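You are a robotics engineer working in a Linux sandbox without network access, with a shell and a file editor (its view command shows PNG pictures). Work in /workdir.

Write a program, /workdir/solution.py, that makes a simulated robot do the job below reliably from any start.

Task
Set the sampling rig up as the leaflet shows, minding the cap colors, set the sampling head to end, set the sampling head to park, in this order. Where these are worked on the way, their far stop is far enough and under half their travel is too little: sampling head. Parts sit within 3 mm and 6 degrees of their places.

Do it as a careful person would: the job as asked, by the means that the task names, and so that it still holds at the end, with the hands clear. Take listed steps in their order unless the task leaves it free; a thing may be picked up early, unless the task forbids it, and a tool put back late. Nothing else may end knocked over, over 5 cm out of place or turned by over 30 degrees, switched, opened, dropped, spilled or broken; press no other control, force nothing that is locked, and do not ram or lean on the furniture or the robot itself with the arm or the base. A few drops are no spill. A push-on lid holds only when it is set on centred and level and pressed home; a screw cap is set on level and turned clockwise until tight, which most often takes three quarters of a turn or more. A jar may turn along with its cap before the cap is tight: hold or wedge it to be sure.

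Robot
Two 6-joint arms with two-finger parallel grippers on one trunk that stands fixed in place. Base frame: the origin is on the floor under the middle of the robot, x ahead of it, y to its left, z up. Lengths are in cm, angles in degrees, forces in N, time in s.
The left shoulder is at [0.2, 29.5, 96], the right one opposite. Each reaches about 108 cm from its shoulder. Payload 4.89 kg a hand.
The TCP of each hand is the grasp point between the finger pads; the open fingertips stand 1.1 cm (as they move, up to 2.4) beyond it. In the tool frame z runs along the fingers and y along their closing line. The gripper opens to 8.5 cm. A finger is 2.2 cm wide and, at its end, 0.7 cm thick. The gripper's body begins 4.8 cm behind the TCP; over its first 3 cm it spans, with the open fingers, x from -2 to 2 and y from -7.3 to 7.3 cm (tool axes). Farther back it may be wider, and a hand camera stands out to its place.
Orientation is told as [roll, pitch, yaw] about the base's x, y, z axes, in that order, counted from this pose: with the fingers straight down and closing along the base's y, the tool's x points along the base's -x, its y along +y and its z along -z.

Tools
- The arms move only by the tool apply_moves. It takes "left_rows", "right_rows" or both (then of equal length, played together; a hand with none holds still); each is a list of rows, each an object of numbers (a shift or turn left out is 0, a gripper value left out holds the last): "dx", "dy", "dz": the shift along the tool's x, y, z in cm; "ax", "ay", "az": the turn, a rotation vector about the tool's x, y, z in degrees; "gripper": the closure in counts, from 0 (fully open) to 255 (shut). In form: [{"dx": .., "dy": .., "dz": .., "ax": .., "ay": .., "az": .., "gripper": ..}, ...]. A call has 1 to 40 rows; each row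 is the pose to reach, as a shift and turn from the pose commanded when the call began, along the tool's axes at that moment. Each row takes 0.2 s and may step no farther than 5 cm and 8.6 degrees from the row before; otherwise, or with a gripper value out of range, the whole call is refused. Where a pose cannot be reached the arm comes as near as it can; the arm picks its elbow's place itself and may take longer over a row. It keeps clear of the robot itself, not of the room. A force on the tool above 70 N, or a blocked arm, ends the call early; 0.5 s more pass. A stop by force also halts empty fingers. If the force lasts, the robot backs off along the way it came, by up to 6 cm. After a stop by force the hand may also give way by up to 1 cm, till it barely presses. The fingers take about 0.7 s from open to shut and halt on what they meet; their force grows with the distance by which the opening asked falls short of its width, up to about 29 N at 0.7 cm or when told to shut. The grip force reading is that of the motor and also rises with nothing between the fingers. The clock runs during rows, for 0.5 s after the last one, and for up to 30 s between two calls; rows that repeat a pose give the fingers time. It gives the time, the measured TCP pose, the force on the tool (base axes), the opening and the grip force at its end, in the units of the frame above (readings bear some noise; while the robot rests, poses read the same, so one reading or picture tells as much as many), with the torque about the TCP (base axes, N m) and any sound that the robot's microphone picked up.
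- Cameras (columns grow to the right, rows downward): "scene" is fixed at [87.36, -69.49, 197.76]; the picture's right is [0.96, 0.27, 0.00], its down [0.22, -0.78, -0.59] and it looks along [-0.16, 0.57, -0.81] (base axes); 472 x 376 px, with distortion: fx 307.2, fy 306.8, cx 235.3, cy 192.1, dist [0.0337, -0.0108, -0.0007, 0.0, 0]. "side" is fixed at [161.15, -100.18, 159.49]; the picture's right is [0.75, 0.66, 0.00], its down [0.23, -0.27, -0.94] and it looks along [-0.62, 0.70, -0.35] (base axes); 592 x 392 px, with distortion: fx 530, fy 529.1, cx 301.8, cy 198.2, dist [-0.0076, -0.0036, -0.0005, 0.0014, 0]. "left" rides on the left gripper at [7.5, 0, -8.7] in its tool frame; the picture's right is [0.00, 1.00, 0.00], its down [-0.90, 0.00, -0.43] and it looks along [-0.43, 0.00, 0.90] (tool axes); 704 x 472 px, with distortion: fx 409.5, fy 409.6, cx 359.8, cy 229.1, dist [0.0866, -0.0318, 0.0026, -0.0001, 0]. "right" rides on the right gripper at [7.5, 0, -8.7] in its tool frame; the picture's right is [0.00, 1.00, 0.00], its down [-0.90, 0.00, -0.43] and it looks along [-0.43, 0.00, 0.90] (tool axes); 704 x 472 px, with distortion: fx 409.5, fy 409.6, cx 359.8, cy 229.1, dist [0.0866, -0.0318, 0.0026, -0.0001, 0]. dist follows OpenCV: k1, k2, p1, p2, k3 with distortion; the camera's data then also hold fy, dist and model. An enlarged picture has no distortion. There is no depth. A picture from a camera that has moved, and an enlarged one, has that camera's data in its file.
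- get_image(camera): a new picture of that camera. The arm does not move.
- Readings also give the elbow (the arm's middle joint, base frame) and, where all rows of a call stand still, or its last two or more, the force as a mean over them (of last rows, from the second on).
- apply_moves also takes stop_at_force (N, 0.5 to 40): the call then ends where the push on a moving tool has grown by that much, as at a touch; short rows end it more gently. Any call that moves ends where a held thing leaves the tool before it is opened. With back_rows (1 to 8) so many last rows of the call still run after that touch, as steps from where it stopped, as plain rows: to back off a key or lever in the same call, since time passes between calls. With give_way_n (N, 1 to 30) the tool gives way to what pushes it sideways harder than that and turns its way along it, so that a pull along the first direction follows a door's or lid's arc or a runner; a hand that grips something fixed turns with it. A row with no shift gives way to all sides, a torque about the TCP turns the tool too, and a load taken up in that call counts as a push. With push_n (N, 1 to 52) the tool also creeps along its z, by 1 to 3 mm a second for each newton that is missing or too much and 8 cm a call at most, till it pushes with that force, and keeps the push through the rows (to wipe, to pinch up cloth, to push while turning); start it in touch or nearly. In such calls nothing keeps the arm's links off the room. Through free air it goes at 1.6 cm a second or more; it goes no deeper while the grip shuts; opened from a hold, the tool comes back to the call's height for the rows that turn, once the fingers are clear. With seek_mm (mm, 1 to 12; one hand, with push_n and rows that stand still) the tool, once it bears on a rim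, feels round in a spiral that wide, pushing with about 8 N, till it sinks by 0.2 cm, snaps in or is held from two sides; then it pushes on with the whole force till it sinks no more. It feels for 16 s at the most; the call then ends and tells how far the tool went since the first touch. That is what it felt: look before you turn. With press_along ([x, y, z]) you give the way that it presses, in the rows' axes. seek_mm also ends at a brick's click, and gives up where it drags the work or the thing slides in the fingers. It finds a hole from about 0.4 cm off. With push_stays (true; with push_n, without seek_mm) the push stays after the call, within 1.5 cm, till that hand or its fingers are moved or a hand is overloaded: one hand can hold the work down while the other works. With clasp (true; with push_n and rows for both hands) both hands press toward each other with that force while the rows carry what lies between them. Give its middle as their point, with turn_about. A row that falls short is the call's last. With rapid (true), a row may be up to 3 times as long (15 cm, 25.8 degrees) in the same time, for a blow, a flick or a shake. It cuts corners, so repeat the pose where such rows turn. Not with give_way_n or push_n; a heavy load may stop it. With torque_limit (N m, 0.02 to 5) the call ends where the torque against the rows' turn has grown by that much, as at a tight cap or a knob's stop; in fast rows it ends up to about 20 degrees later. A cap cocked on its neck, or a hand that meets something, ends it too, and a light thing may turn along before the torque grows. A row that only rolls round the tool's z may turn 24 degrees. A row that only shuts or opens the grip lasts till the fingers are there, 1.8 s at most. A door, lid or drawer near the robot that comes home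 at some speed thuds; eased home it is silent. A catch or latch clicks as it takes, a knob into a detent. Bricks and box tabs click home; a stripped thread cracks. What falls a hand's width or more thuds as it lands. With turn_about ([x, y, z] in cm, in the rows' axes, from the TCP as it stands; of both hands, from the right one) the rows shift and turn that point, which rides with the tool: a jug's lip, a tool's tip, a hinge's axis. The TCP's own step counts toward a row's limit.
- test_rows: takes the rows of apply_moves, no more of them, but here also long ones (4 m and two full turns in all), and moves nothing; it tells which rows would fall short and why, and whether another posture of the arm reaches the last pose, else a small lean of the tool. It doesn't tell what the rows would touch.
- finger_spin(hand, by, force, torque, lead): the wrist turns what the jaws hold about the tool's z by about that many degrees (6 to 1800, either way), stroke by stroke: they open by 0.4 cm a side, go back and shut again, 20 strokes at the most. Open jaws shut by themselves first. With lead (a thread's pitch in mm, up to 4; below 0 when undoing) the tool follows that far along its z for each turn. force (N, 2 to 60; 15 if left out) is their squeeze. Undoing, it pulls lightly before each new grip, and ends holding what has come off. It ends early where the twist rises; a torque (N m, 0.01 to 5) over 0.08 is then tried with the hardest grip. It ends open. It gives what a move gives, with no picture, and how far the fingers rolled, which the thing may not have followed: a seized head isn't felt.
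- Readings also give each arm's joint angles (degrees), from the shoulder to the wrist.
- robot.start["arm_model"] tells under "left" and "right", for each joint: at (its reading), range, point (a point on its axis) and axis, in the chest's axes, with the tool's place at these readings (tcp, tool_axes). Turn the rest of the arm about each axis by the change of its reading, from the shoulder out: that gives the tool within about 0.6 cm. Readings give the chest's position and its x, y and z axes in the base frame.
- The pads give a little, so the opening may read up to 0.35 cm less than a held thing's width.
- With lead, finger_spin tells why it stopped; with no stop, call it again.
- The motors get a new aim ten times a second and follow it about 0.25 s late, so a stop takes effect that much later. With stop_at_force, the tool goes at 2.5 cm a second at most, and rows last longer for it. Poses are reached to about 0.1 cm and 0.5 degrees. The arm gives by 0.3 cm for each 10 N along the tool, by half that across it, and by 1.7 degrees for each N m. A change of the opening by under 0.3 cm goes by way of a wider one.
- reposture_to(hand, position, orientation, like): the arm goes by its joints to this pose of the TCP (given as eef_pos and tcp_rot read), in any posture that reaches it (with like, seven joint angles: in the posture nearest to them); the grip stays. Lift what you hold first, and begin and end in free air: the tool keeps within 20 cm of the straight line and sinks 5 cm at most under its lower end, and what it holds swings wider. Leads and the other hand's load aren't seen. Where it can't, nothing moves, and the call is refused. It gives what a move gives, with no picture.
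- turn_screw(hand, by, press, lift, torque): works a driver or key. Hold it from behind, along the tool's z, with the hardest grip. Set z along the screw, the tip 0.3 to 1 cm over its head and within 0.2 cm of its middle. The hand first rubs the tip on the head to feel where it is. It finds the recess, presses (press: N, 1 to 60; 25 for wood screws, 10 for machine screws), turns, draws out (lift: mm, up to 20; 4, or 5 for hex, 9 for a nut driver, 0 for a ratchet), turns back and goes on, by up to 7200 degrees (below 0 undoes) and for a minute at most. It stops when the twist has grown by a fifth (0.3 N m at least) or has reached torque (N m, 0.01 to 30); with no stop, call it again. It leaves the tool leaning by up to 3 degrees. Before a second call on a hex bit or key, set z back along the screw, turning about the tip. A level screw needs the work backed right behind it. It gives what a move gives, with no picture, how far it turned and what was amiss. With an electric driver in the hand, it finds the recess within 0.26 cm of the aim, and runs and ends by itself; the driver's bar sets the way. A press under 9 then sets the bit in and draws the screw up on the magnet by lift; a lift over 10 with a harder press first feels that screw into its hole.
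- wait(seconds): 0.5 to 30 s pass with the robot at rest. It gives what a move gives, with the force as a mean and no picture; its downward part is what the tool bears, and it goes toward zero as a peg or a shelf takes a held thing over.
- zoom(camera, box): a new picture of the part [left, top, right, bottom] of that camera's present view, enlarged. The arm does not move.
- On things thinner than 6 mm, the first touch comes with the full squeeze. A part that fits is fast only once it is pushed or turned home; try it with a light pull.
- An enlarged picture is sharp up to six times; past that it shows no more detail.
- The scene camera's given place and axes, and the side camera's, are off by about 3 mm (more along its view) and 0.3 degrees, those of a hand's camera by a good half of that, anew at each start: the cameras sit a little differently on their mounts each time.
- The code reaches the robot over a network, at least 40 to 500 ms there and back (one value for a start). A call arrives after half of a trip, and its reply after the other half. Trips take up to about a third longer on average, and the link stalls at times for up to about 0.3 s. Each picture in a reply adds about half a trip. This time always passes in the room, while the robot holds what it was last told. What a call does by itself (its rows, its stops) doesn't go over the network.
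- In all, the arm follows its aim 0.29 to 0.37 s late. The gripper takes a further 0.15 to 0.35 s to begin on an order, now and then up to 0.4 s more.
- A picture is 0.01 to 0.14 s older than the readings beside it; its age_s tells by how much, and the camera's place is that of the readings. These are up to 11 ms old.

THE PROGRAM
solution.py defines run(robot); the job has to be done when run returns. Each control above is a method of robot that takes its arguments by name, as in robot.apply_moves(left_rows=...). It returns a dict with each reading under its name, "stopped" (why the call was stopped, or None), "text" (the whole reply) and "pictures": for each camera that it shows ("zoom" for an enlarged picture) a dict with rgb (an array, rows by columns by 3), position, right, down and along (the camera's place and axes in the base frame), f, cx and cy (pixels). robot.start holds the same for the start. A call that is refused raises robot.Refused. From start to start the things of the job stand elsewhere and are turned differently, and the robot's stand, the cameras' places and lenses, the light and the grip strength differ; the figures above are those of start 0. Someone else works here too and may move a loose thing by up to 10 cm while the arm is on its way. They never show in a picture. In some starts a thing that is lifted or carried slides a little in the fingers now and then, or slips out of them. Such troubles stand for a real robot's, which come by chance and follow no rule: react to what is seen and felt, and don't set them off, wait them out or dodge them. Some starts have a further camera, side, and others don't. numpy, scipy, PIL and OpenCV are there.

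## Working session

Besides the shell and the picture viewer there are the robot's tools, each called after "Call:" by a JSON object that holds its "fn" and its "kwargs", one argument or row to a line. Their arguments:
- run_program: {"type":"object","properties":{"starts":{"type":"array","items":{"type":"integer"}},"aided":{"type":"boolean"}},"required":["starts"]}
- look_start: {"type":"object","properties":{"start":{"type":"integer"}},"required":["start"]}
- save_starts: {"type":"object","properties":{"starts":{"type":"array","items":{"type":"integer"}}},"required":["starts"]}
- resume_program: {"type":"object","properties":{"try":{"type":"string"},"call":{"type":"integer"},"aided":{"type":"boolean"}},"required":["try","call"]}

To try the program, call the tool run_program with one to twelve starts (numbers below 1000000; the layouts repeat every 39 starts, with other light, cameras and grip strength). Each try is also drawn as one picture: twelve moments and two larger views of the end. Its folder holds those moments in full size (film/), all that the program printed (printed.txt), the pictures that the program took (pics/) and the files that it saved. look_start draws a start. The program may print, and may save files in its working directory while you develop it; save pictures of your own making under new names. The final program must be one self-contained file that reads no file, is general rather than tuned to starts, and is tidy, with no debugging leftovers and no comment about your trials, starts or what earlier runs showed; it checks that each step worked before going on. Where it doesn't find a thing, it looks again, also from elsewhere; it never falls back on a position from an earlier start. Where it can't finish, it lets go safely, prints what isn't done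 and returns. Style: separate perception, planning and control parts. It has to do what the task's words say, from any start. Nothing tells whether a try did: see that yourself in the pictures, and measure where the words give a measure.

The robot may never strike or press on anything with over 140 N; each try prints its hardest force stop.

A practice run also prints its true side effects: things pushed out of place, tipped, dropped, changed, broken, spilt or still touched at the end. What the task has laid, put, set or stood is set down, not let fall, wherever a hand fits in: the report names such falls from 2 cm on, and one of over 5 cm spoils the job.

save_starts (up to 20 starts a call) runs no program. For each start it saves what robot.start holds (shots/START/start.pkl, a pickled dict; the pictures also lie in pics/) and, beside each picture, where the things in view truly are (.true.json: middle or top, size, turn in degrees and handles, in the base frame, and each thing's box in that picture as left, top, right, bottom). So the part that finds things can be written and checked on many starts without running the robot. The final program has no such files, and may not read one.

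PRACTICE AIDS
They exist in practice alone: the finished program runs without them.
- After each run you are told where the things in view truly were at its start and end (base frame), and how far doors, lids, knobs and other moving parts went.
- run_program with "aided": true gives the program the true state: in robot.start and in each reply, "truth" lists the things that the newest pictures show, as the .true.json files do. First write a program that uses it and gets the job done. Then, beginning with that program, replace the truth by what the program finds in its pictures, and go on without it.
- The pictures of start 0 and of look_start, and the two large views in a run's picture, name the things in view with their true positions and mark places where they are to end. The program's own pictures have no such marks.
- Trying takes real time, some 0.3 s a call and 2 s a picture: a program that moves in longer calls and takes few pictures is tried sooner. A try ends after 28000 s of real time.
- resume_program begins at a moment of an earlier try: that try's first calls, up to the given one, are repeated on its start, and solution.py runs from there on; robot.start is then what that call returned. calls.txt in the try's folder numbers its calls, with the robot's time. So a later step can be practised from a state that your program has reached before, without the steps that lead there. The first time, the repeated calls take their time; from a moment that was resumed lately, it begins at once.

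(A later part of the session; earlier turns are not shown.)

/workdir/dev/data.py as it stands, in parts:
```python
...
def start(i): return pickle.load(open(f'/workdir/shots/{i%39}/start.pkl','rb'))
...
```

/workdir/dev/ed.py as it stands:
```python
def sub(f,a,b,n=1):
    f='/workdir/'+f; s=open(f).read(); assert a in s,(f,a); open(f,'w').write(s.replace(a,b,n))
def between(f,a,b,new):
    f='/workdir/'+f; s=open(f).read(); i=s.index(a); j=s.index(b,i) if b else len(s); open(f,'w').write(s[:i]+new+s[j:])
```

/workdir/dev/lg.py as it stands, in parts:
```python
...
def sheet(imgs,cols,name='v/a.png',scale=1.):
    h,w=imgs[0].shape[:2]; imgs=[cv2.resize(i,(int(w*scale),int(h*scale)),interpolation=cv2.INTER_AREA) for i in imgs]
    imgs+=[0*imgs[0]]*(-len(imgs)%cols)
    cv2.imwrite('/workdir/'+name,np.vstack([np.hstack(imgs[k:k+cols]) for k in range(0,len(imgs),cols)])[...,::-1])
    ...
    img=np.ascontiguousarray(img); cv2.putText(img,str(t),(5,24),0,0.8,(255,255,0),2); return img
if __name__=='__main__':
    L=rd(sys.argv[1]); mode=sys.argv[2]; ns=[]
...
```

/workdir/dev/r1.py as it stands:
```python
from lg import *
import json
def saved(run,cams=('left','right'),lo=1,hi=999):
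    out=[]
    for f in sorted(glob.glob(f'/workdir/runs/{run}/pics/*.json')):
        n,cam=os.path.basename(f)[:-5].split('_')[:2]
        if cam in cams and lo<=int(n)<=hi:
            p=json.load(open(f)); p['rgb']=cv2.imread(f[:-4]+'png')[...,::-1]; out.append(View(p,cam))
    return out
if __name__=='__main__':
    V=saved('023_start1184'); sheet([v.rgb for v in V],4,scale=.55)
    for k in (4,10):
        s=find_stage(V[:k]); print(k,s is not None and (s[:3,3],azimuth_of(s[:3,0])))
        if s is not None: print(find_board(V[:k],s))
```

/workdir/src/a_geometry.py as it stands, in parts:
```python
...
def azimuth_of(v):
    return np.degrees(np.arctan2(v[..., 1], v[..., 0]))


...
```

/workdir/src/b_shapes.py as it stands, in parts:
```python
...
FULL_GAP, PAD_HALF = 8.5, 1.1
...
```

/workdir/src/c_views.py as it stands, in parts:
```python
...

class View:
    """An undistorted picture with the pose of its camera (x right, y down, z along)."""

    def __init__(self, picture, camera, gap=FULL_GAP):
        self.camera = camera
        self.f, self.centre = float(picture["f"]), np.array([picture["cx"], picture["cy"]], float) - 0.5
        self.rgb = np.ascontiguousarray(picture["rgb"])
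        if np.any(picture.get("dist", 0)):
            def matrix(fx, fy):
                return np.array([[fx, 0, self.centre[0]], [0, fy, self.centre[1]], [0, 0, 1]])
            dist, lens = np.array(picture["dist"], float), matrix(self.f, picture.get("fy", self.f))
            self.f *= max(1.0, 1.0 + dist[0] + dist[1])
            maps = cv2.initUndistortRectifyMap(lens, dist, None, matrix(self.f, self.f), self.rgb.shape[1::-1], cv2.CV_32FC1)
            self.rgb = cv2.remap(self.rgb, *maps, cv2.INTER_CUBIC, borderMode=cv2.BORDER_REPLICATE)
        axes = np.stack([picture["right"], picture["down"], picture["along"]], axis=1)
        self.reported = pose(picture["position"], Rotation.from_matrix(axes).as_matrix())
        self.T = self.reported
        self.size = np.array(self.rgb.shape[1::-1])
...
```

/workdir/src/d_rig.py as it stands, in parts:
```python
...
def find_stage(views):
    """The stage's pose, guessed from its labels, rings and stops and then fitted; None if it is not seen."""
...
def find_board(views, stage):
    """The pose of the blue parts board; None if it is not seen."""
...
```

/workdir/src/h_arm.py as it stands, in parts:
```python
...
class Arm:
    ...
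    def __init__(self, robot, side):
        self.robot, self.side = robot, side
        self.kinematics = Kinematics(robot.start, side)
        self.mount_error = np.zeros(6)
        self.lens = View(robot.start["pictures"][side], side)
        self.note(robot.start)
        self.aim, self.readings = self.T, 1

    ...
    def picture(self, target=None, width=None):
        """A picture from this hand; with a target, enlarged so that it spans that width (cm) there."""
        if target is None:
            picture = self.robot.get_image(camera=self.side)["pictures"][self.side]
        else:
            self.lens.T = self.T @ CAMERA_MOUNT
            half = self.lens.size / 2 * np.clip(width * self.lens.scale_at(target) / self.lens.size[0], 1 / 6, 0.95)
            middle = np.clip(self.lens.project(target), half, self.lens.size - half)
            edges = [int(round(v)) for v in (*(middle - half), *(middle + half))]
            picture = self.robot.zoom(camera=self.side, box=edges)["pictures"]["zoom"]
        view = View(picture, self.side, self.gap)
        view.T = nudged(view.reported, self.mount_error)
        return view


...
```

View /workdir/v/a.png

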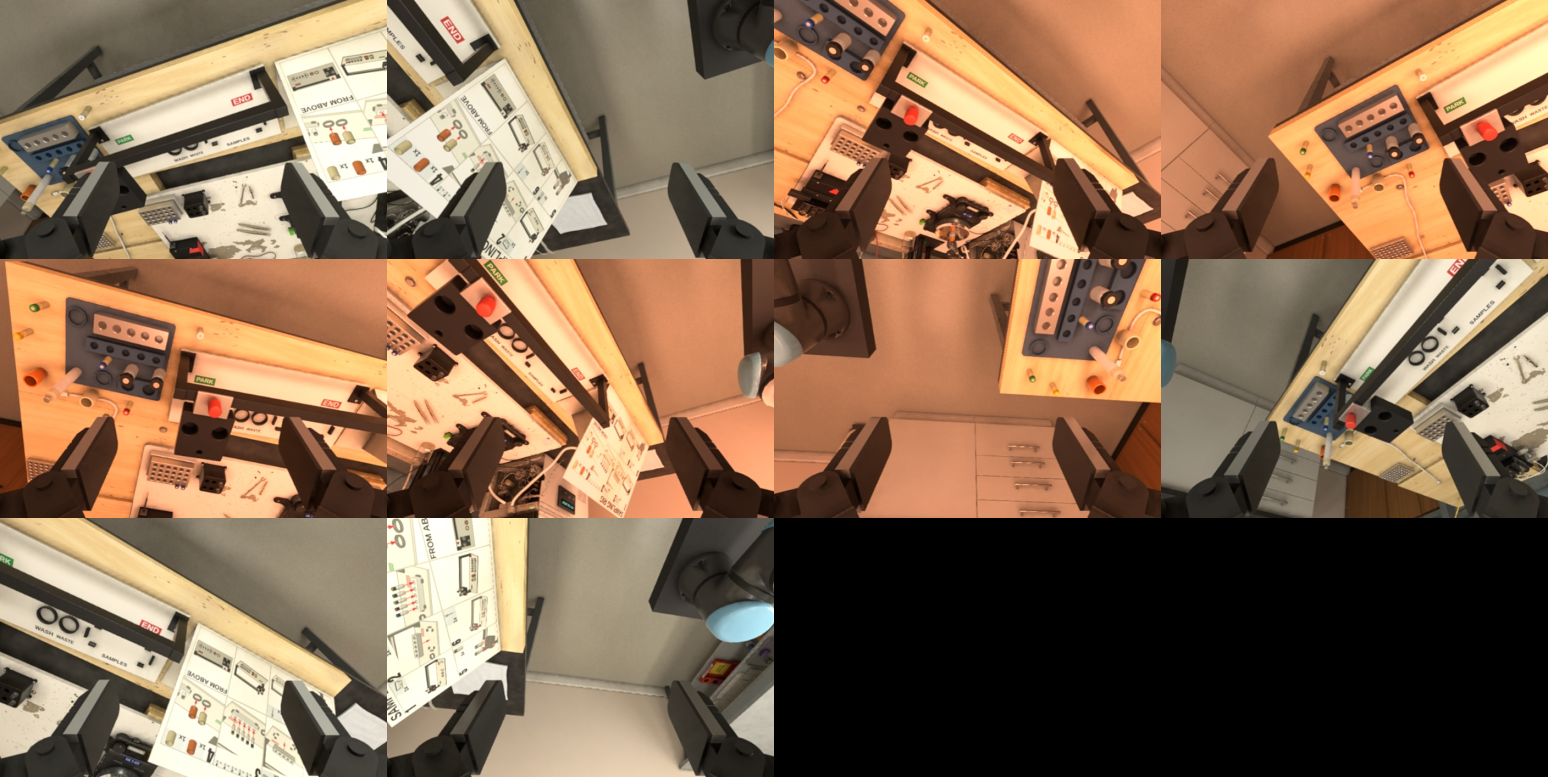

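```bash
cd /workdir; cat > dev/w1.py <<'E'
from lg import *
import json
def load(f,cam):
    p=json.load(open(f)); p['rgb']=cv2.imread(f[:-4]+'png')[...,::-1]; return View(p,cam)
def starts():
    out={}
    for d in glob.glob('/workdir/shots/*'):
        f=glob.glob(d+'/pics/*_left.json')+glob.glob(d+'/*_left.json')
        if f: out[int(os.path.basename(d))]=f[0]
    for d in sorted(glob.glob('/workdir/runs/*_start*')):
        n=d.split('start')[-1]
        if n.isdigit() and os.path.exists(d+'/pics/000_left.json'): out.setdefault(int(n),d+'/pics/000_left.json')
    return dict(sorted(out.items()))
if __name__=='__main__':
    rows=[]
    for n,f in starts().items():
        r=[n]
        for cam in ('left','right'):
            v=load(f.replace('left',cam),cam)
            m=ndimage.binary_erosion(v.fingers,iterations=12)
            c=v.rgb[m].astype(float); c=c[(c.max(1)<np.percentile(c.max(1),80))].mean(0)
            r+=[c[1],c[0]/c[1],c[2]/c[1]]
        rows.append(r)
    rows=np.array(rows); print(len(rows)); print(np.percentile(rows,[0,5,25,50,75,95,100],axis=0))
    k=np.argsort(-np.abs(np.log(rows[:,[2,3,5,6]])).max(1))[:25]; print(rows[k])
E
python3 dev/w1.py; ls shots/0 shots/0/*
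```

```text
146
[[   0.     28.12    0.87    0.85   25.87    0.99    0.65]
 [   7.25   37.08    0.97    0.88   30.98    1.      0.83]
 [  36.25   45.14    1.      0.92   36.44    1.05    0.88]
 [  72.5    49.92    1.02    0.95   40.51    1.07    0.9 ]
 [ 111.75   53.99    1.05    0.97   43.79    1.1     0.92]
 [1175.75   63.34    1.09    1.     49.94    1.15    0.96]
 [1186.     71.86    1.14    1.05   62.09    1.68    1.01]]
[[1184.     60.07    1.07    0.86   37.87    1.68    0.65]
 [   2.     35.24    1.04    0.9    32.95    1.14    0.8 ]
 [ 158.     56.24    1.07    0.88   48.86    1.16    0.81]
 [ 174.     51.3     1.07    0.85   36.55    1.12    0.82]
 [  61.     48.52    1.09    0.85   37.14    1.11    0.82]
 [  49.     46.23    1.05    0.94   37.12    1.15    0.82]
 [  84.     38.28    0.97    0.95   34.56    1.08    0.82]
 [  22.     50.67    1.07    0.88   36.4     1.07    0.82]
 [  20.     59.05    1.05    0.88   43.06    1.1     0.84]
 [  36.     63.36    1.11    0.9    49.36    1.13    0.84]
 [  90.     43.04    1.08    0.88   36.55    1.1     0.84]
 [  11.     43.33    1.13    0.91   30.97    1.17    0.84]
 [ 118.     46.54    1.14    0.9    37.06    1.18    0.85]
 [ 102.     46.47    1.08    0.91   36.55    1.15    0.85]
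 [ 119.     53.42    0.99    0.9    51.02    1.08    0.85]
 [  77.     56.85    1.04    0.9    42.86    1.1     0.85]
 [ 111.     60.63    1.      0.96   40.22    1.18    0.87]
 [ 178.     58.27    1.07    0.93   35.77    1.15    0.85]
 [ 117.     33.25    1.04    0.85   36.62    1.05    0.87]
 [  75.     52.63    1.01    0.9    43.8     1.07    0.86]
 [  73.     53.32    1.04    0.92   43.32    1.04    0.86]
 [ 113.     63.58    1.04    0.96   42.03    1.12    0.86]
 [  74.     45.1     1.02    0.93   32.58    1.07    0.86]
 [  51.     49.89    1.04    0.94   36.37    1.08    0.86]
 [  59.     39.28    0.99    0.97   40.65    1.16    0.87]]
shots/0/start.pkl

shots/0:
pics
start.pkl

shots/0/pics:
000_left.json
000_left.png
000_left.true.json
000_right.json
000_right.png
000_right.true.json
000_scene.json
000_scene.png
000_scene.true.json
000_side.json
000_side.png
000_side.true.json
```

Call:
{"fn": "save_starts", "kwargs": {
  "starts": [5000,5001,5002,5003,5004,5005,5006,5007,5008,5009,5010,5011,5012,5013,5014,5015,5016,5017,5018,5019]
}}

```text
shots/5000: start.pkl, pics/000_scene.true.json, pics/000_right.true.json, pics/000_left.true.json, pics/000_side.true.json
shots/5001: start.pkl, pics/000_scene.true.json, pics/000_right.true.json, pics/000_left.true.json, pics/000_side.true.json
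shots/5002: start.pkl, pics/000_scene.true.json, pics/000_right.true.json, pics/000_left.true.json, pics/000_side.true.json
shots/5003: start.pkl, pics/000_scene.true.json, pics/000_right.true.json, pics/000_left.true.json, pics/000_side.true.json
shots/5004: start.pkl, pics/000_scene.true.json, pics/000_right.true.json, pics/000_left.true.json, pics/000_side.true.json
shots/5005: start.pkl, pics/000_scene.true.json, pics/000_right.true.json, pics/000_left.true.json, pics/000_side.true.json
shots/5006: start.pkl, pics/000_scene.true.json, pics/000_right.true.json, pics/000_left.true.json, pics/000_side.true.json
shots/5007: start.pkl, pics/000_scene.true.json, pics/000_right.true.json, pics/000_left.true.json, pics/000_side.true.json
shots/5008: start.pkl, pics/000_scene.true.json, pics/000_right.true.json, pics/000_left.true.json, pics/000_side.true.json
shots/5009: start.pkl, pics/000_scene.true.json, pics/000_right.true.json, pics/000_left.true.json, pics/000_side.true.json
shots/5010: start.pkl, pics/000_scene.true.json, pics/000_right.true.json, pics/000_left.true.json, pics/000_side.true.json
shots/5011: start.pkl, pics/000_scene.true.json, pics/000_right.true.json, pics/000_left.true.json, pics/000_side.true.json
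shots/5012: start.pkl, pics/000_scene.true.json, pics/000_right.true.json, pics/000_left.true.json, pics/000_side.true.json
shots/5013: start.pkl, pics/000_scene.true.json, pics/000_right.true.json, pics/000_left.true.json, pics/000_side.true.json
shots/5014: start.pkl, pics/000_scene.true.json, pics/000_right.true.json, pics/000_left.true.json, pics/000_side.true.json
shots/5015: start.pkl, pics/000_scene.true.json, pics/000_right.true.json, pics/000_left.true.json, pics/000_side.true.json
shots/5016: start.pkl, pics/000_scene.true.json, pics/000_right.true.json, pics/000_left.true.json, pics/000_side.true.json
shots/5017: start.pkl, pics/000_scene.true.json, pics/000_right.true.json, pics/000_left.true.json, pics/000_side.true.json
shots/5018: start.pkl, pics/000_scene.true.json, pics/000_right.true.json, pics/000_left.true.json, pics/000_side.true.json
shots/5019: start.pkl, pics/000_scene.true.json, pics/000_right.true.json, pics/000_left.true.json, pics/000_side.true.json
```

Call:
{"fn": "save_starts", "kwargs": {
  "starts": [5020,5021,5022,5023,5024,5025,5026,5027,5028,5029,5030,5031,5032,5033,5034,5035,5036,5037,5038,5039]
}}

```text
shots/5020: start.pkl, pics/000_scene.true.json, pics/000_right.true.json, pics/000_left.true.json, pics/000_side.true.json
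shots/5021: start.pkl, pics/000_scene.true.json, pics/000_right.true.json, pics/000_left.true.json, pics/000_side.true.json
shots/5022: start.pkl, pics/000_scene.true.json, pics/000_right.true.json, pics/000_left.true.json, pics/000_side.true.json
shots/5023: start.pkl, pics/000_scene.true.json, pics/000_right.true.json, pics/000_left.true.json, pics/000_side.true.json
shots/5024: start.pkl, pics/000_scene.true.json, pics/000_right.true.json, pics/000_left.true.json, pics/000_side.true.json
shots/5025: start.pkl, pics/000_scene.true.json, pics/000_right.true.json, pics/000_left.true.json, pics/000_side.true.json
shots/5026: start.pkl, pics/000_scene.true.json, pics/000_right.true.json, pics/000_left.true.json, pics/000_side.true.json
shots/5027: start.pkl, pics/000_scene.true.json, pics/000_right.true.json, pics/000_left.true.json, pics/000_side.true.json
shots/5028: start.pkl, pics/000_scene.true.json, pics/000_right.true.json, pics/000_left.true.json, pics/000_side.true.json
shots/5029: start.pkl, pics/000_scene.true.json, pics/000_right.true.json, pics/000_left.true.json, pics/000_side.true.json
shots/5030: start.pkl, pics/000_scene.true.json, pics/000_right.true.json, pics/000_left.true.json, pics/000_side.true.json
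shots/5031: start.pkl, pics/000_scene.true.json, pics/000_right.true.json, pics/000_left.true.json, pics/000_side.true.json
shots/5032: start.pkl, pics/000_scene.true.json, pics/000_right.true.json, pics/000_left.true.json, pics/000_side.true.json
shots/5033: start.pkl, pics/000_scene.true.json, pics/000_right.true.json, pics/000_left.true.json, pics/000_side.true.json
shots/5034: start.pkl, pics/000_scene.true.json, pics/000_right.true.json, pics/000_left.true.json, pics/000_side.true.json
shots/5035: start.pkl, pics/000_scene.true.json, pics/000_right.true.json, pics/000_left.true.json, pics/000_side.true.json
shots/5036: start.pkl, pics/000_scene.true.json, pics/000_right.true.json, pics/000_left.true.json, pics/000_side.true.json
shots/5037: start.pkl, pics/000_scene.true.json, pics/000_right.true.json, pics/000_left.true.json, pics/000_side.true.json
shots/5038: start.pkl, pics/000_scene.true.json, pics/000_right.true.json, pics/000_left.true.json, pics/000_side.true.json
shots/5039: start.pkl, pics/000_scene.true.json, pics/000_right.true.json, pics/000_left.true.json, pics/000_side.true.json
```

Call:
{"fn": "save_starts", "kwargs": {
  "starts": [5040,5041,5042,5043,5044,5045,5046,5047,5048,5049,5050,5051,5052,5053,5054,5055,5056,5057,5058,5059]
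}}

```text
shots/5040: start.pkl, pics/000_scene.true.json, pics/000_right.true.json, pics/000_left.true.json, pics/000_side.true.json
shots/5041: start.pkl, pics/000_scene.true.json, pics/000_right.true.json, pics/000_left.true.json, pics/000_side.true.json
shots/5042: start.pkl, pics/000_scene.true.json, pics/000_right.true.json, pics/000_left.true.json, pics/000_side.true.json
shots/5043: start.pkl, pics/000_scene.true.json, pics/000_right.true.json, pics/000_left.true.json, pics/000_side.true.json
shots/5044: start.pkl, pics/000_scene.true.json, pics/000_right.true.json, pics/000_left.true.json, pics/000_side.true.json
shots/5045: start.pkl, pics/000_scene.true.json, pics/000_right.true.json, pics/000_left.true.json, pics/000_side.true.json
shots/5046: start.pkl, pics/000_scene.true.json, pics/000_right.true.json, pics/000_left.true.json, pics/000_side.true.json
shots/5047: start.pkl, pics/000_scene.true.json, pics/000_right.true.json, pics/000_left.true.json, pics/000_side.true.json
shots/5048: start.pkl, pics/000_scene.true.json, pics/000_right.true.json, pics/000_left.true.json, pics/000_side.true.json
shots/5049: start.pkl, pics/000_scene.true.json, pics/000_right.true.json, pics/000_left.true.json, pics/000_side.true.json
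shots/5050: start.pkl, pics/000_scene.true.json, pics/000_right.true.json, pics/000_left.true.json, pics/000_side.true.json
shots/5051: start.pkl, pics/000_scene.true.json, pics/000_right.true.json, pics/000_left.true.json, pics/000_side.true.json
shots/5052: start.pkl, pics/000_scene.true.json, pics/000_right.true.json, pics/000_left.true.json, pics/000_side.true.json
shots/5053: start.pkl, pics/000_scene.true.json, pics/000_right.true.json, pics/000_left.true.json, pics/000_side.true.json
shots/5054: start.pkl, pics/000_scene.true.json, pics/000_right.true.json, pics/000_left.true.json, pics/000_side.true.json
shots/5055: start.pkl, pics/000_scene.true.json, pics/000_right.true.json, pics/000_left.true.json, pics/000_side.true.json
shots/5056: start.pkl, pics/000_scene.true.json, pics/000_right.true.json, pics/000_left.true.json, pics/000_side.true.json
shots/5057: start.pkl, pics/000_scene.true.json, pics/000_right.true.json, pics/000_left.true.json, pics/000_side.true.json
shots/5058: start.pkl, pics/000_scene.true.json, pics/000_right.true.json, pics/000_left.true.json, pics/000_side.true.json
shots/5059: start.pkl, pics/000_scene.true.json, pics/000_right.true.json, pics/000_left.true.json, pics/000_side.true.json
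```

```bash
cd /workdir; python3 dev/w1.py; cat runs/023_start1184/pics/000_right.json | head -c 1500; cat runs/023_start1184/pics/012_right.json | head -c 1500
```

```text
206
[[   0.     28.12    0.87    0.85   25.87    0.99    0.65]
 [  10.25   36.15    0.96    0.88   30.47    1.      0.82]
 [  51.25   44.25    1.      0.92   36.27    1.04    0.88]
 [ 105.5    49.14    1.03    0.95   39.76    1.07    0.9 ]
 [5007.75   53.91    1.05    0.97   43.81    1.1     0.92]
 [5048.75   63.53    1.09    1.     50.28    1.15    0.96]
 [5059.     73.44    1.28    1.05   62.09    1.68    1.02]]
[[1184.     60.07    1.07    0.86   37.87    1.68    0.65]
 [5001.     50.32    1.28    0.85   40.74    1.2     0.86]
 [5014.     46.37    1.09    0.85   39.53    1.13    0.79]
 [   2.     35.24    1.04    0.9    32.95    1.14    0.8 ]
 [5044.     52.5     1.05    0.88   29.1     1.13    0.81]
 [ 158.     56.24    1.07    0.88   48.86    1.16    0.81]
 [ 174.     51.3     1.07    0.85   36.55    1.12    0.82]
 [  61.     48.52    1.09    0.85   37.14    1.11    0.82]
 [  49.     46.23    1.05    0.94   37.12    1.15    0.82]
 [  84.     38.28    0.97    0.95   34.56    1.08    0.82]
 [5024.     36.73    1.09    0.9    28.98    1.16    0.82]
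 [  22.     50.67    1.07    0.88   36.4     1.07    0.82]
 [5032.     55.89    1.06    0.9    32.34    1.14    0.83]
 [  20.     59.05    1.05    0.88   43.06    1.1     0.84]
 [  36.     63.36    1.11    0.9    49.36    1.13    0.84]
 [  90.     43.04    1.08    0.88   36.55    1.1     0.84]
 [  11.     43.33    1.13    0.91   30.97    1.17    0.84]
 [ 118.     46.54    1.14    0.9    37.06    1.18    0.85]
 [ 102.     46.47    1.08    0.91   36.55    1.15    0.85]
 [5013.     46.98    1.05    0.97   34.74    1.18    0.85]
 [5053.     46.84    1.04    0.92   38.45    1.14    0.85]
 [ 119.     53.42    0.99    0.9    51.02    1.08    0.85]
 [  77.     56.85    1.04    0.9    42.86    1.1     0.85]
 [ 111.     60.63    1.      0.96   40.22    1.18    0.87]
 [5026.     44.42    1.07    0.9    33.51    1.08    0.85]]
{"position": [25.02, -21.14, 142.7], "right": [-0.0009, 1.0, -0.0001], "down": [0.9034, 0.0009, 0.4288], "along": [0.4288, 0.0003, -0.9034], "f": 409.5, "cx": 359.8, "cy": 229.1, "fy": 409.6, "dist": [0.0866, -0.0318, 0.0026, -0.0001, 0], "model": "radial", "age_s": 0.027}{"position": [37.98, -22.1, 142.07], "right": [-0.6394, 0.7689, 0.0005], "down": [0.5847, 0.4857, 0.6498], "along": [0.4994, 0.4158, -0.7601], "f": 409.5, "cx": 359.8, "cy": 229.1, "fy": 409.6, "dist": [0.0866, -0.0318, 0.0026, -0.0001, 0], "model": "radial", "age_s": 0.03}
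```

```bash
cd /workdir; python3 - <<'E'
import sys; sys.path.insert(0,'dev')
from w1 import *
S=starts(); out=[]
for n in (1184,5001,5014):
    for cam in ('left','right','scene','side'):
        f=S[n].replace('left',cam)[:-4]+'png'
        im=cv2.imread(f)
        out.append(tag(cv2.resize(im[...,::-1],(704,472)) if im is not None else np.zeros((472,704,3),'u1'),f'{n} {cam}'))
sheet(out,4,scale=.55)
E
```

```text
(no output)
```

View /workdir/v/a.png

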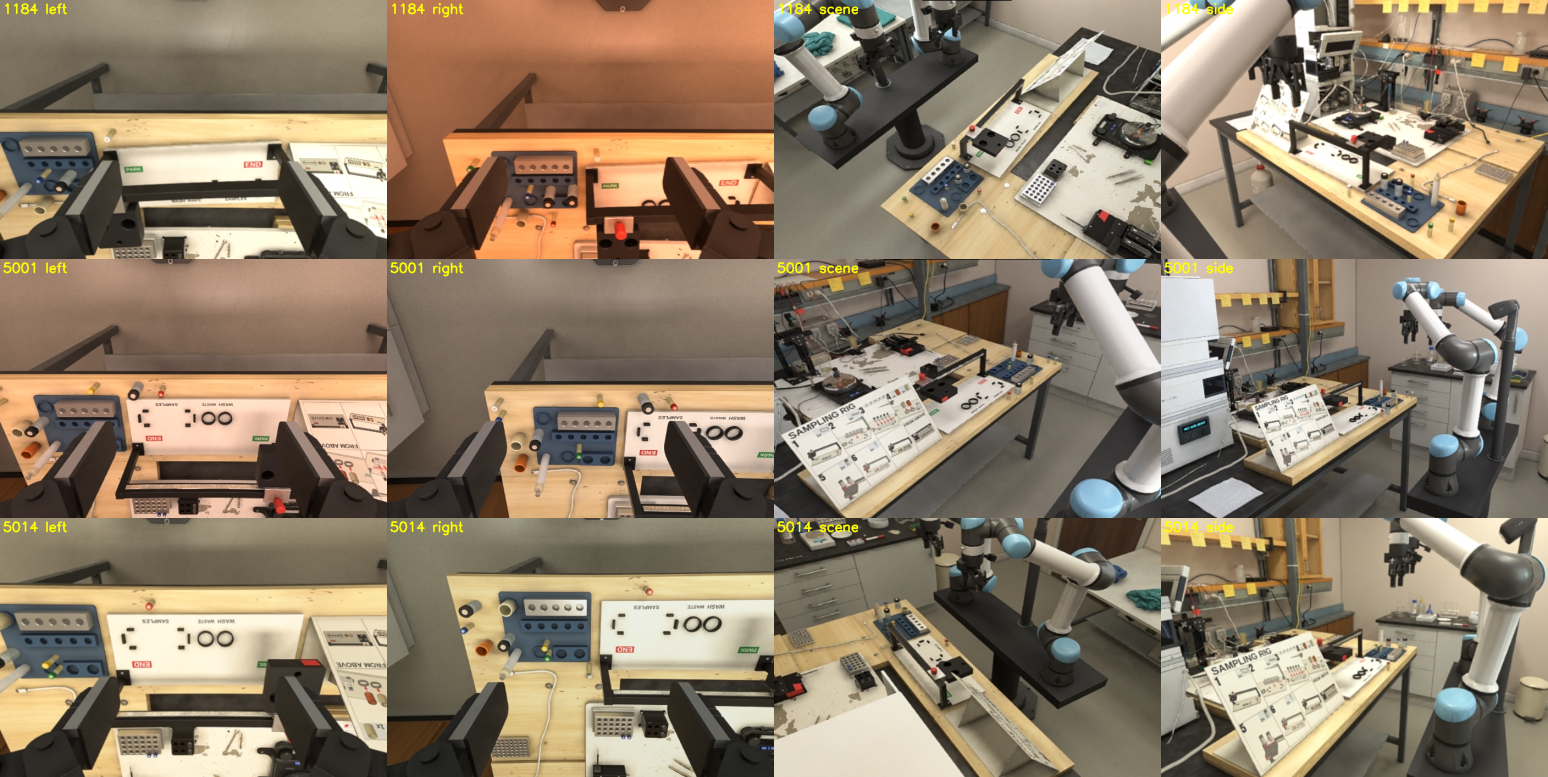

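```bash
cd /workdir; cat > dev/w2.py <<'E'
from w1 import *
def finger(v):
    m=ndimage.binary_erosion(v.fingers,iterations=12)
    c=v.rgb[m].astype(float); c=c[(c.max(1)<np.percentile(c.max(1),80))].mean(0); return c
rows=[]
for n,f in starts().items():
    r=[n]
    for cam in ('left','right'):
        v=load(f.replace('left',cam),cam); c=finger(v)
        fl=v.rgb[20:100,250:450].reshape(-1,3).astype(float); fl=np.median(fl,axis=0)
        r+=[c[0]/c[1],c[2]/c[1],fl[0]/fl[1],fl[2]/fl[1]]
    rows.append(r)
rows=np.array(rows); L=np.log(rows[:,1:])
print('mean',np.exp(np.median(L,0))); ok=rows[:,0]!=1184
print('sd',L[ok].std(0).round(3)); 
for o in (0,4): print('floor-finger sd',(L[ok,o+2:o+4]-L[ok,o:o+2]).std(0).round(3), np.exp(np.median(L[ok,o+2:o+4]-L[ok,o:o+2],0)))
print(rows[np.isin(rows[:,0],(1184,5001,5014,2))])
from r1 import saved
for run in ('023_start1184','023_start1170'):
    for v in saved(run,lo=0,hi=60):
        if v.size[0]==704: c=finger(v); print(run,v.camera,c,c/c[1],(v.rgb>=250).mean((0,1)))
E
python3 dev/w2.py
```

```text
mean [1.03 0.95 1.04 0.9  1.07 0.9  1.04 0.9 ]
sd [0.04 0.04 0.04 0.04 0.04 0.04 0.03 0.04]
floor-finger sd [0.01 0.02] [1.01 0.95]
floor-finger sd [0.02 0.02] [0.97 1.  ]
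[[   2.      1.04    0.9     1.07    0.83    1.14    0.8     1.09    0.82]
 [1184.      1.07    0.86    1.08    0.85    1.68    0.65    1.53    0.69]
 [5001.      1.28    0.85    1.25    0.84    1.2     0.86    1.13    0.88]
 [5014.      1.09    0.85    1.09    0.8     1.13    0.79    1.05    0.82]]
023_start1184 left [64.29 60.07 51.65] [1.07 1.   0.86] [0.14 0.07 0.01]
023_start1184 right [63.8  37.87 24.72] [1.68 1.   0.65] [0.16 0.   0.  ]
023_start1184 left [61.73 57.37 48.81] [1.08 1.   0.85] [0.18 0.08 0.01]
023_start1184 left [59.99 57.2  49.16] [1.05 1.   0.86] [0.01 0.   0.  ]
023_start1184 right [62.56 37.13 23.95] [1.68 1.   0.65] [0.32 0.   0.  ]
023_start1184 right [73.14 44.09 29.3 ] [1.66 1.   0.66] [0.26 0.01 0.  ]
023_start1184 right [61.03 35.38 22.23] [1.73 1.   0.63] [0.35 0.   0.  ]
023_start1184 right [53.45 30.96 19.3 ] [1.73 1.   0.62] [0.32 0.   0.  ]
023_start1184 right [68.27 39.79 25.36] [1.72 1.   0.64] [0.11 0.   0.  ]
023_start1184 left [51.15 47.25 40.16] [1.08 1.   0.85] [0.01 0.   0.  ]
023_start1184 left [69.88 66.59 58.14] [1.05 1.   0.87] [0.14 0.07 0.  ]
023_start1184 left [50.31 46.02 38.62] [1.09 1.   0.84] [0.15 0.11 0.01]
023_start1170 left [51.63 49.26 46.13] [1.05 1.   0.94] [0. 0. 0.]
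023_start1170 right [58.23 52.7  47.12] [1.1  1.   0.89] [0.09 0.04 0.01]
023_start1170 left [39.18 36.27 32.58] [1.08 1.   0.9 ] [0. 0. 0.]
023_start1170 left [40.11 37.7  34.69] [1.06 1.   0.92] [0. 0. 0.]
023_start1170 right [45.04 41.15 37.67] [1.09 1.   0.92] [0.12 0.04 0.  ]
023_start1170 right [55.48 51.55 48.01] [1.08 1.   0.93] [0. 0. 0.]
023_start1170 right [45.48 42.46 39.69] [1.07 1.   0.93] [0. 0. 0.]
023_start1170 right [39.33 36.08 32.51] [1.09 1.   0.9 ] [0. 0. 0.]
023_start1170 right [30.87 27.71 24.46] [1.11 1.   0.88] [0. 0. 0.]
023_start1170 right [37.79 34.09 30.24] [1.11 1.   0.89] [0. 0. 0.]
023_start1170 right [33.76 29.6  25.1 ] [1.14 1.   0.85] [0.01 0.   0.  ]
023_start1170 left [35.82 33.15 29.88] [1.08 1.   0.9 ] [0. 0. 0.]
023_start1170 left [34.32 30.51 25.62] [1.13 1.   0.84] [0. 0. 0.]
023_start1170 left [31.47 28.43 24.3 ] [1.11 1.   0.85] [0. 0. 0.]
023_start1170 left [36.94 33.76 29.46] [1.09 1.   0.87] [0. 0. 0.]
023_start1170 left [44.41 40.15 34.59] [1.11 1.   0.86] [0.08 0.   0.  ]
023_start1170 left [38.35 34.63 29.79] [1.11 1.   0.86] [0.01 0.   0.  ]
023_start1170 left [33.87 30.98 27.29] [1.09 1.   0.88] [0. 0. 0.]
023_start1170 right [63.95 58.32 52.5 ] [1.1 1.  0.9] [0.11 0.   0.  ]
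```

```bash
cd /workdir/dev; python3 - <<'E'
from ed import *
sub('src/c_views.py','''

class View:
    """An undistorted picture with the pose of its camera (x right, y down, z along)."""

    def __init__(self, picture, camera, gap=FULL_GAP):
        self.camera = camera
        self.f, self.centre = float(picture["f"]), np.array([picture["cx"], picture["cy"]], float) - 0.5
        self.rgb = np.ascontiguousarray(picture["rgb"])
''','''
FINGER_TINT = np.array([1.05, 1.0, 0.925])
FROM_OTHER_CHANNELS = np.array([[0, 1.4, -0.4], [0.5, 0, 0.5], [-0.4, 1.4, 0]], np.float32)


def colour_cast(view):
    """A hand camera's gain in each channel, told from the grey fingers in its picture."""
    pixels = view.rgb[ndimage.binary_erosion(view.fingers, iterations=12)].astype(np.float32) + 1
    tint = pixels[pixels.max(axis=1) <= np.percentile(pixels.max(axis=1), 80)].mean(axis=0) / FINGER_TINT
    return (tint / tint[1]) ** 0.9


def without_cast(rgb, cast):
    """A white-balanced picture. Where a channel was saturated, it is continued from the other two."""
    even, saturated = rgb / np.float32(cast), np.clip((rgb - np.float32(240)) / 12, 0, 1)
    even += saturated * np.maximum(even @ FROM_OTHER_CHANNELS.T - even, 0)
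    return np.clip(even + 0.5, 0, 255).astype(np.uint8)


class View:
    """An undistorted picture with the pose of its camera (x right, y down, z along)."""

    def __init__(self, picture, camera, gap=FULL_GAP, cast=1.0):
        self.camera = camera
        self.f, self.centre = float(picture["f"]), np.array([picture["cx"], picture["cy"]], float) - 0.5
        self.rgb = without_cast(picture["rgb"], cast)
''')
sub('src/h_arm.py','''        self.lens = View(robot.start["pictures"][side], side)
''','''        self.lens = View(robot.start["pictures"][side], side)
        self.cast = colour_cast(self.lens)
''')
sub('src/h_arm.py','view = View(picture, self.side, self.gap)','view = View(picture, self.side, self.gap, self.cast)')
E
cat > r1.py <<'E'
from lg import *
import json
def saved(run,cams=('left','right'),lo=1,hi=999,wb=True,extra={}):
    out=[]; cast={}
    for f in sorted(glob.glob(f'/workdir/runs/{run}/pics/*.json')):
        n,cam=os.path.basename(f)[:-5].split('_')[:2]
        if cam in cams and (lo<=int(n)<=hi or int(n)==0):
            p=json.load(open(f)); p['rgb']=cv2.imread(f[:-4]+'png')[...,::-1]
            if cam in extra: p['rgb']=np.clip(p['rgb']*np.array(extra[cam]),0,255).astype('u1')
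            if int(n)==0: cast[cam]=colour_cast(View(p,cam)) if wb else 1.
            if int(n)>=lo: out.append(View(p,cam,cast=cast[cam]))
    return out
if __name__=='__main__':
    V=saved('023_start1184'); sheet([v.rgb for v in V],4,scale=.55)
    for k in (4,10):
        s=find_stage(V[:k]); print(k,s is not None and (s[:3,3],azimuth_of(s[:3,0])))
        if s is not None: print(find_board(V[:k],s))
E
python3 r1.py; cat spy.py
```

```text
4 (array([70.97,  2.85, 91.64]), np.float64(-177.04244373704572))
[[  1.    -0.02   0.    67.35]
 [  0.02   1.     0.   -34.7 ]
 [  0.     0.     1.    90.24]
 [  0.     0.     0.     1.  ]]
10 (array([71.14,  2.78, 91.43]), np.float64(-177.036391959758))
[[  1.    -0.     0.    67.61]
 [  0.     1.     0.   -34.7 ]
 [  0.     0.     1.    90.03]
 [  0.     0.     0.     1.  ]]
from k_job import *  # build: drop
import os, pickle, time, traceback
LIMIT, began = globals().get('LIMIT', 3300), time.time()
_run = run
np.set_printoptions(precision=2, suppress=True, linewidth=200)


def run(robot):
    log, notes, state = [], [], dict(job=None, t=0, n=0)

    def say(*a):
        notes.append(f"[{state['n']} {state['t']:.0f}s] " + " ".join(str(x) for x in a))
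        open("notes.txt", "a").write(notes[-1] + "\n")

    class Spy:
        Refused, start = robot.Refused, robot.start

        def __getattr__(self, name):
            def call(**kw):
                if time.time() - began > LIMIT or os.path.exists("/workdir/STOP"):
                    raise RuntimeError("out of practice time")
                r = getattr(robot, name)(**kw)
                state["n"] += 1
                state["t"] = r.get("t", state["t"])
                state["truth"] = r.get("truth", [])
                job = state["job"]
                cell = job.cell
                if name in ("zoom", "get_image"):
                    pic = dict(list(r["pictures"].values())[0])
                    rgb = pic.pop("rgb")
                    pic["png"] = cv2.imencode(".png", rgb, [cv2.IMWRITE_PNG_COMPRESSION, 1])[1]
                    w, arm = cell.world, cell.arms[kw["camera"]]
                    import sys
                    f, names = sys._getframe(), []
                    while f:
                        names.append(f.f_code.co_name)
                        f = f.f_back
                    tag = next((n for n in names[2:] if n not in ("picture",)), "")
                    log.append(dict(n=state["n"], tag=tag, side=arm.side, pic=pic, truth=r.get("truth", []), gap=arm.gap, tool=arm.T, mount=arm.mount_error,
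                                    world=w and (w.stage, w.board, w.travel, [(p.kind.name, p.T, p.seat) for p in w.parts]),
                                    load=cell.load and (cell.load[0].kind.name, cell.load[1])))
                else:
                    side = "left" if "left_rows" in kw else "right" if "right_rows" in kw else cell.arm.side
                    log.append(dict(n=state["n"], tag=name, side=side, opts={k: v for k, v in kw.items() if "rows" not in k}, rows=len(kw.get(side + "_rows", [])),
                                    reply={k: v for k, v in r.items() if k not in ("pictures",) and not k.startswith(OTHER[side])}))
                    if r["stopped"] and not kw.get("stop_at_force") and not kw.get("seek_mm"):
                        say("STOPPED", r["stopped"])
                return r
            return call

    def true_of(part, T=None):
        words = {"rinse vial": "rinse", "cream cup": "cream", "orange cup": "orange", "block": "five-well", "syringe": "syringe"}
        word = words.get(part.kind.name, part.kind.name.split()[0] + "-capped scr")
        T = part.T if T is None else T
        middle = apply(T, part.kind.middle)
        c = [t for t in state.get("truth", []) if word in t["name"]]
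        if not c:
            return ""
        t = min(c, key=lambda t: np.linalg.norm(middle - t["centre"]))
        return f"err {middle - t['centre']} tilt {angle_between(T[:3, 2], UP):.1f}/{t['tilt']}"

    Spy.say, Spy.true_of = staticmethod(say), staticmethod(true_of)

    def wrap_(cls, name, after):
        f = getattr(cls, name)

        def g(self, *a, **k):
            try:
                r = f(self, *a, **k)
            except Trouble as e:
                if not isinstance(e, NoWay) or name != "go":
                    say(name, "raised", e)
                raise
            text = after(self, r, *a)
            if text is not None:
                say(name, text)
            return r
        setattr(cls, name, g)

    def tl(T):
        return round(angle_between(T[:3, 2], -UP))
    init = Job.__init__

    def init2(self, r):
        init(self, r)
        state["job"] = self
    Job.__init__ = init2
    wrap_(Scout, "calibrate", lambda s, r, *a: f"{s.world.stage[:3, 3]} {azimuth_of(s.world.stage[:3, 0]):.2f} {s.cell.usable}")
    wrap_(Scout, "find_head", lambda s, r: f"{s.world.travel:.2f}")
    wrap_(Scout, "search", lambda s, r, v, *a: f"{len(v)} views, missing {s.missing()}")
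    wrap_(Scout, "lose", lambda s, r, p: f"{p.kind.name} {p.middle} {true_of(p)}")
    wrap_(Scout, "study", lambda s, r, p: None if r else f"{p.kind.name} {r} {true_of(p)}")
    wrap_(Scout, "confirm", lambda s, r, p: f"{p.kind.name} {r} {true_of(p)}")
    wrap_(Scout, "look_in_hand", lambda s, r: f"gap {s.cell.arm.gap} {true_of(s.cell.load[0], s.cell.arm.T @ s.cell.load[1])}")
    wrap_(Scout, "inspect", lambda s, r, ps: "; ".join(f"{p.kind.name} {p.seat} {true_of(p)}" for p in ps))
    wrap_(Planner, "next_move", lambda s, m, p, *a: f"{p.kind.name} " + (f"[{m.part.kind.name}] {m.side} tilts {tl(m.pick)}/{tl(m.place)} to {m.seat.name} cost {m.cost:.1f} open {m.opening:.1f}" if m else "none"))
    wrap_(Planner, "slide", lambda s, m, *a: f"{m and (m[0], tl(m[1]), m[2:])}")
    wrap_(Handler, "close_in", lambda s, r, T, *a: f"gap {s.cell.arm.gap} off {s.cell.arm.T[:3, 3] - T[:3, 3]} F {s.cell.arm.force}")
    wrap_(Handler, "lower", lambda s, r, seat, T: f"{r} off {s.cell.arm.T[:3, 3] - T[:3, 3]} F {s.cell.arm.force}")
    wrap_(Handler, "release", lambda s, r, seat: f"{seat.name}")
    wrap_(Arm, "press_down", lambda s, r, *a: f"{s.T[:3, 3]} F {s.force}")
    for name in ("put_down", "hover", "pick_up", "slide_to", "empty_hand", "draw_head"):
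        wrap_(Handler, name, lambda *a: None)
    import builtins
    globals()["print"] = lambda *a: (say("PRINT", *a), builtins.print(*a) if str(a[0])[:4] in ("Done", "Stop", "Whil") or str(a[0])[0].isdigit() else None)
    try:
        _run(Spy())
    except Exception:
        builtins.print("".join(traceback.format_exc().splitlines(True)[-1 if "practice time" in traceback.format_exc() else -8:]))
        notes.append(traceback.format_exc())
    pickle.dump(log, open("log.pkl", "wb"))
    open("notes.txt", "w").write("\n".join(notes) + "\n")
    print(state["n"], "calls", sum("pic" in e for e in log), "pictures", round(time.process_time()), "s cpu", round(time.time() - began), "s real")
```

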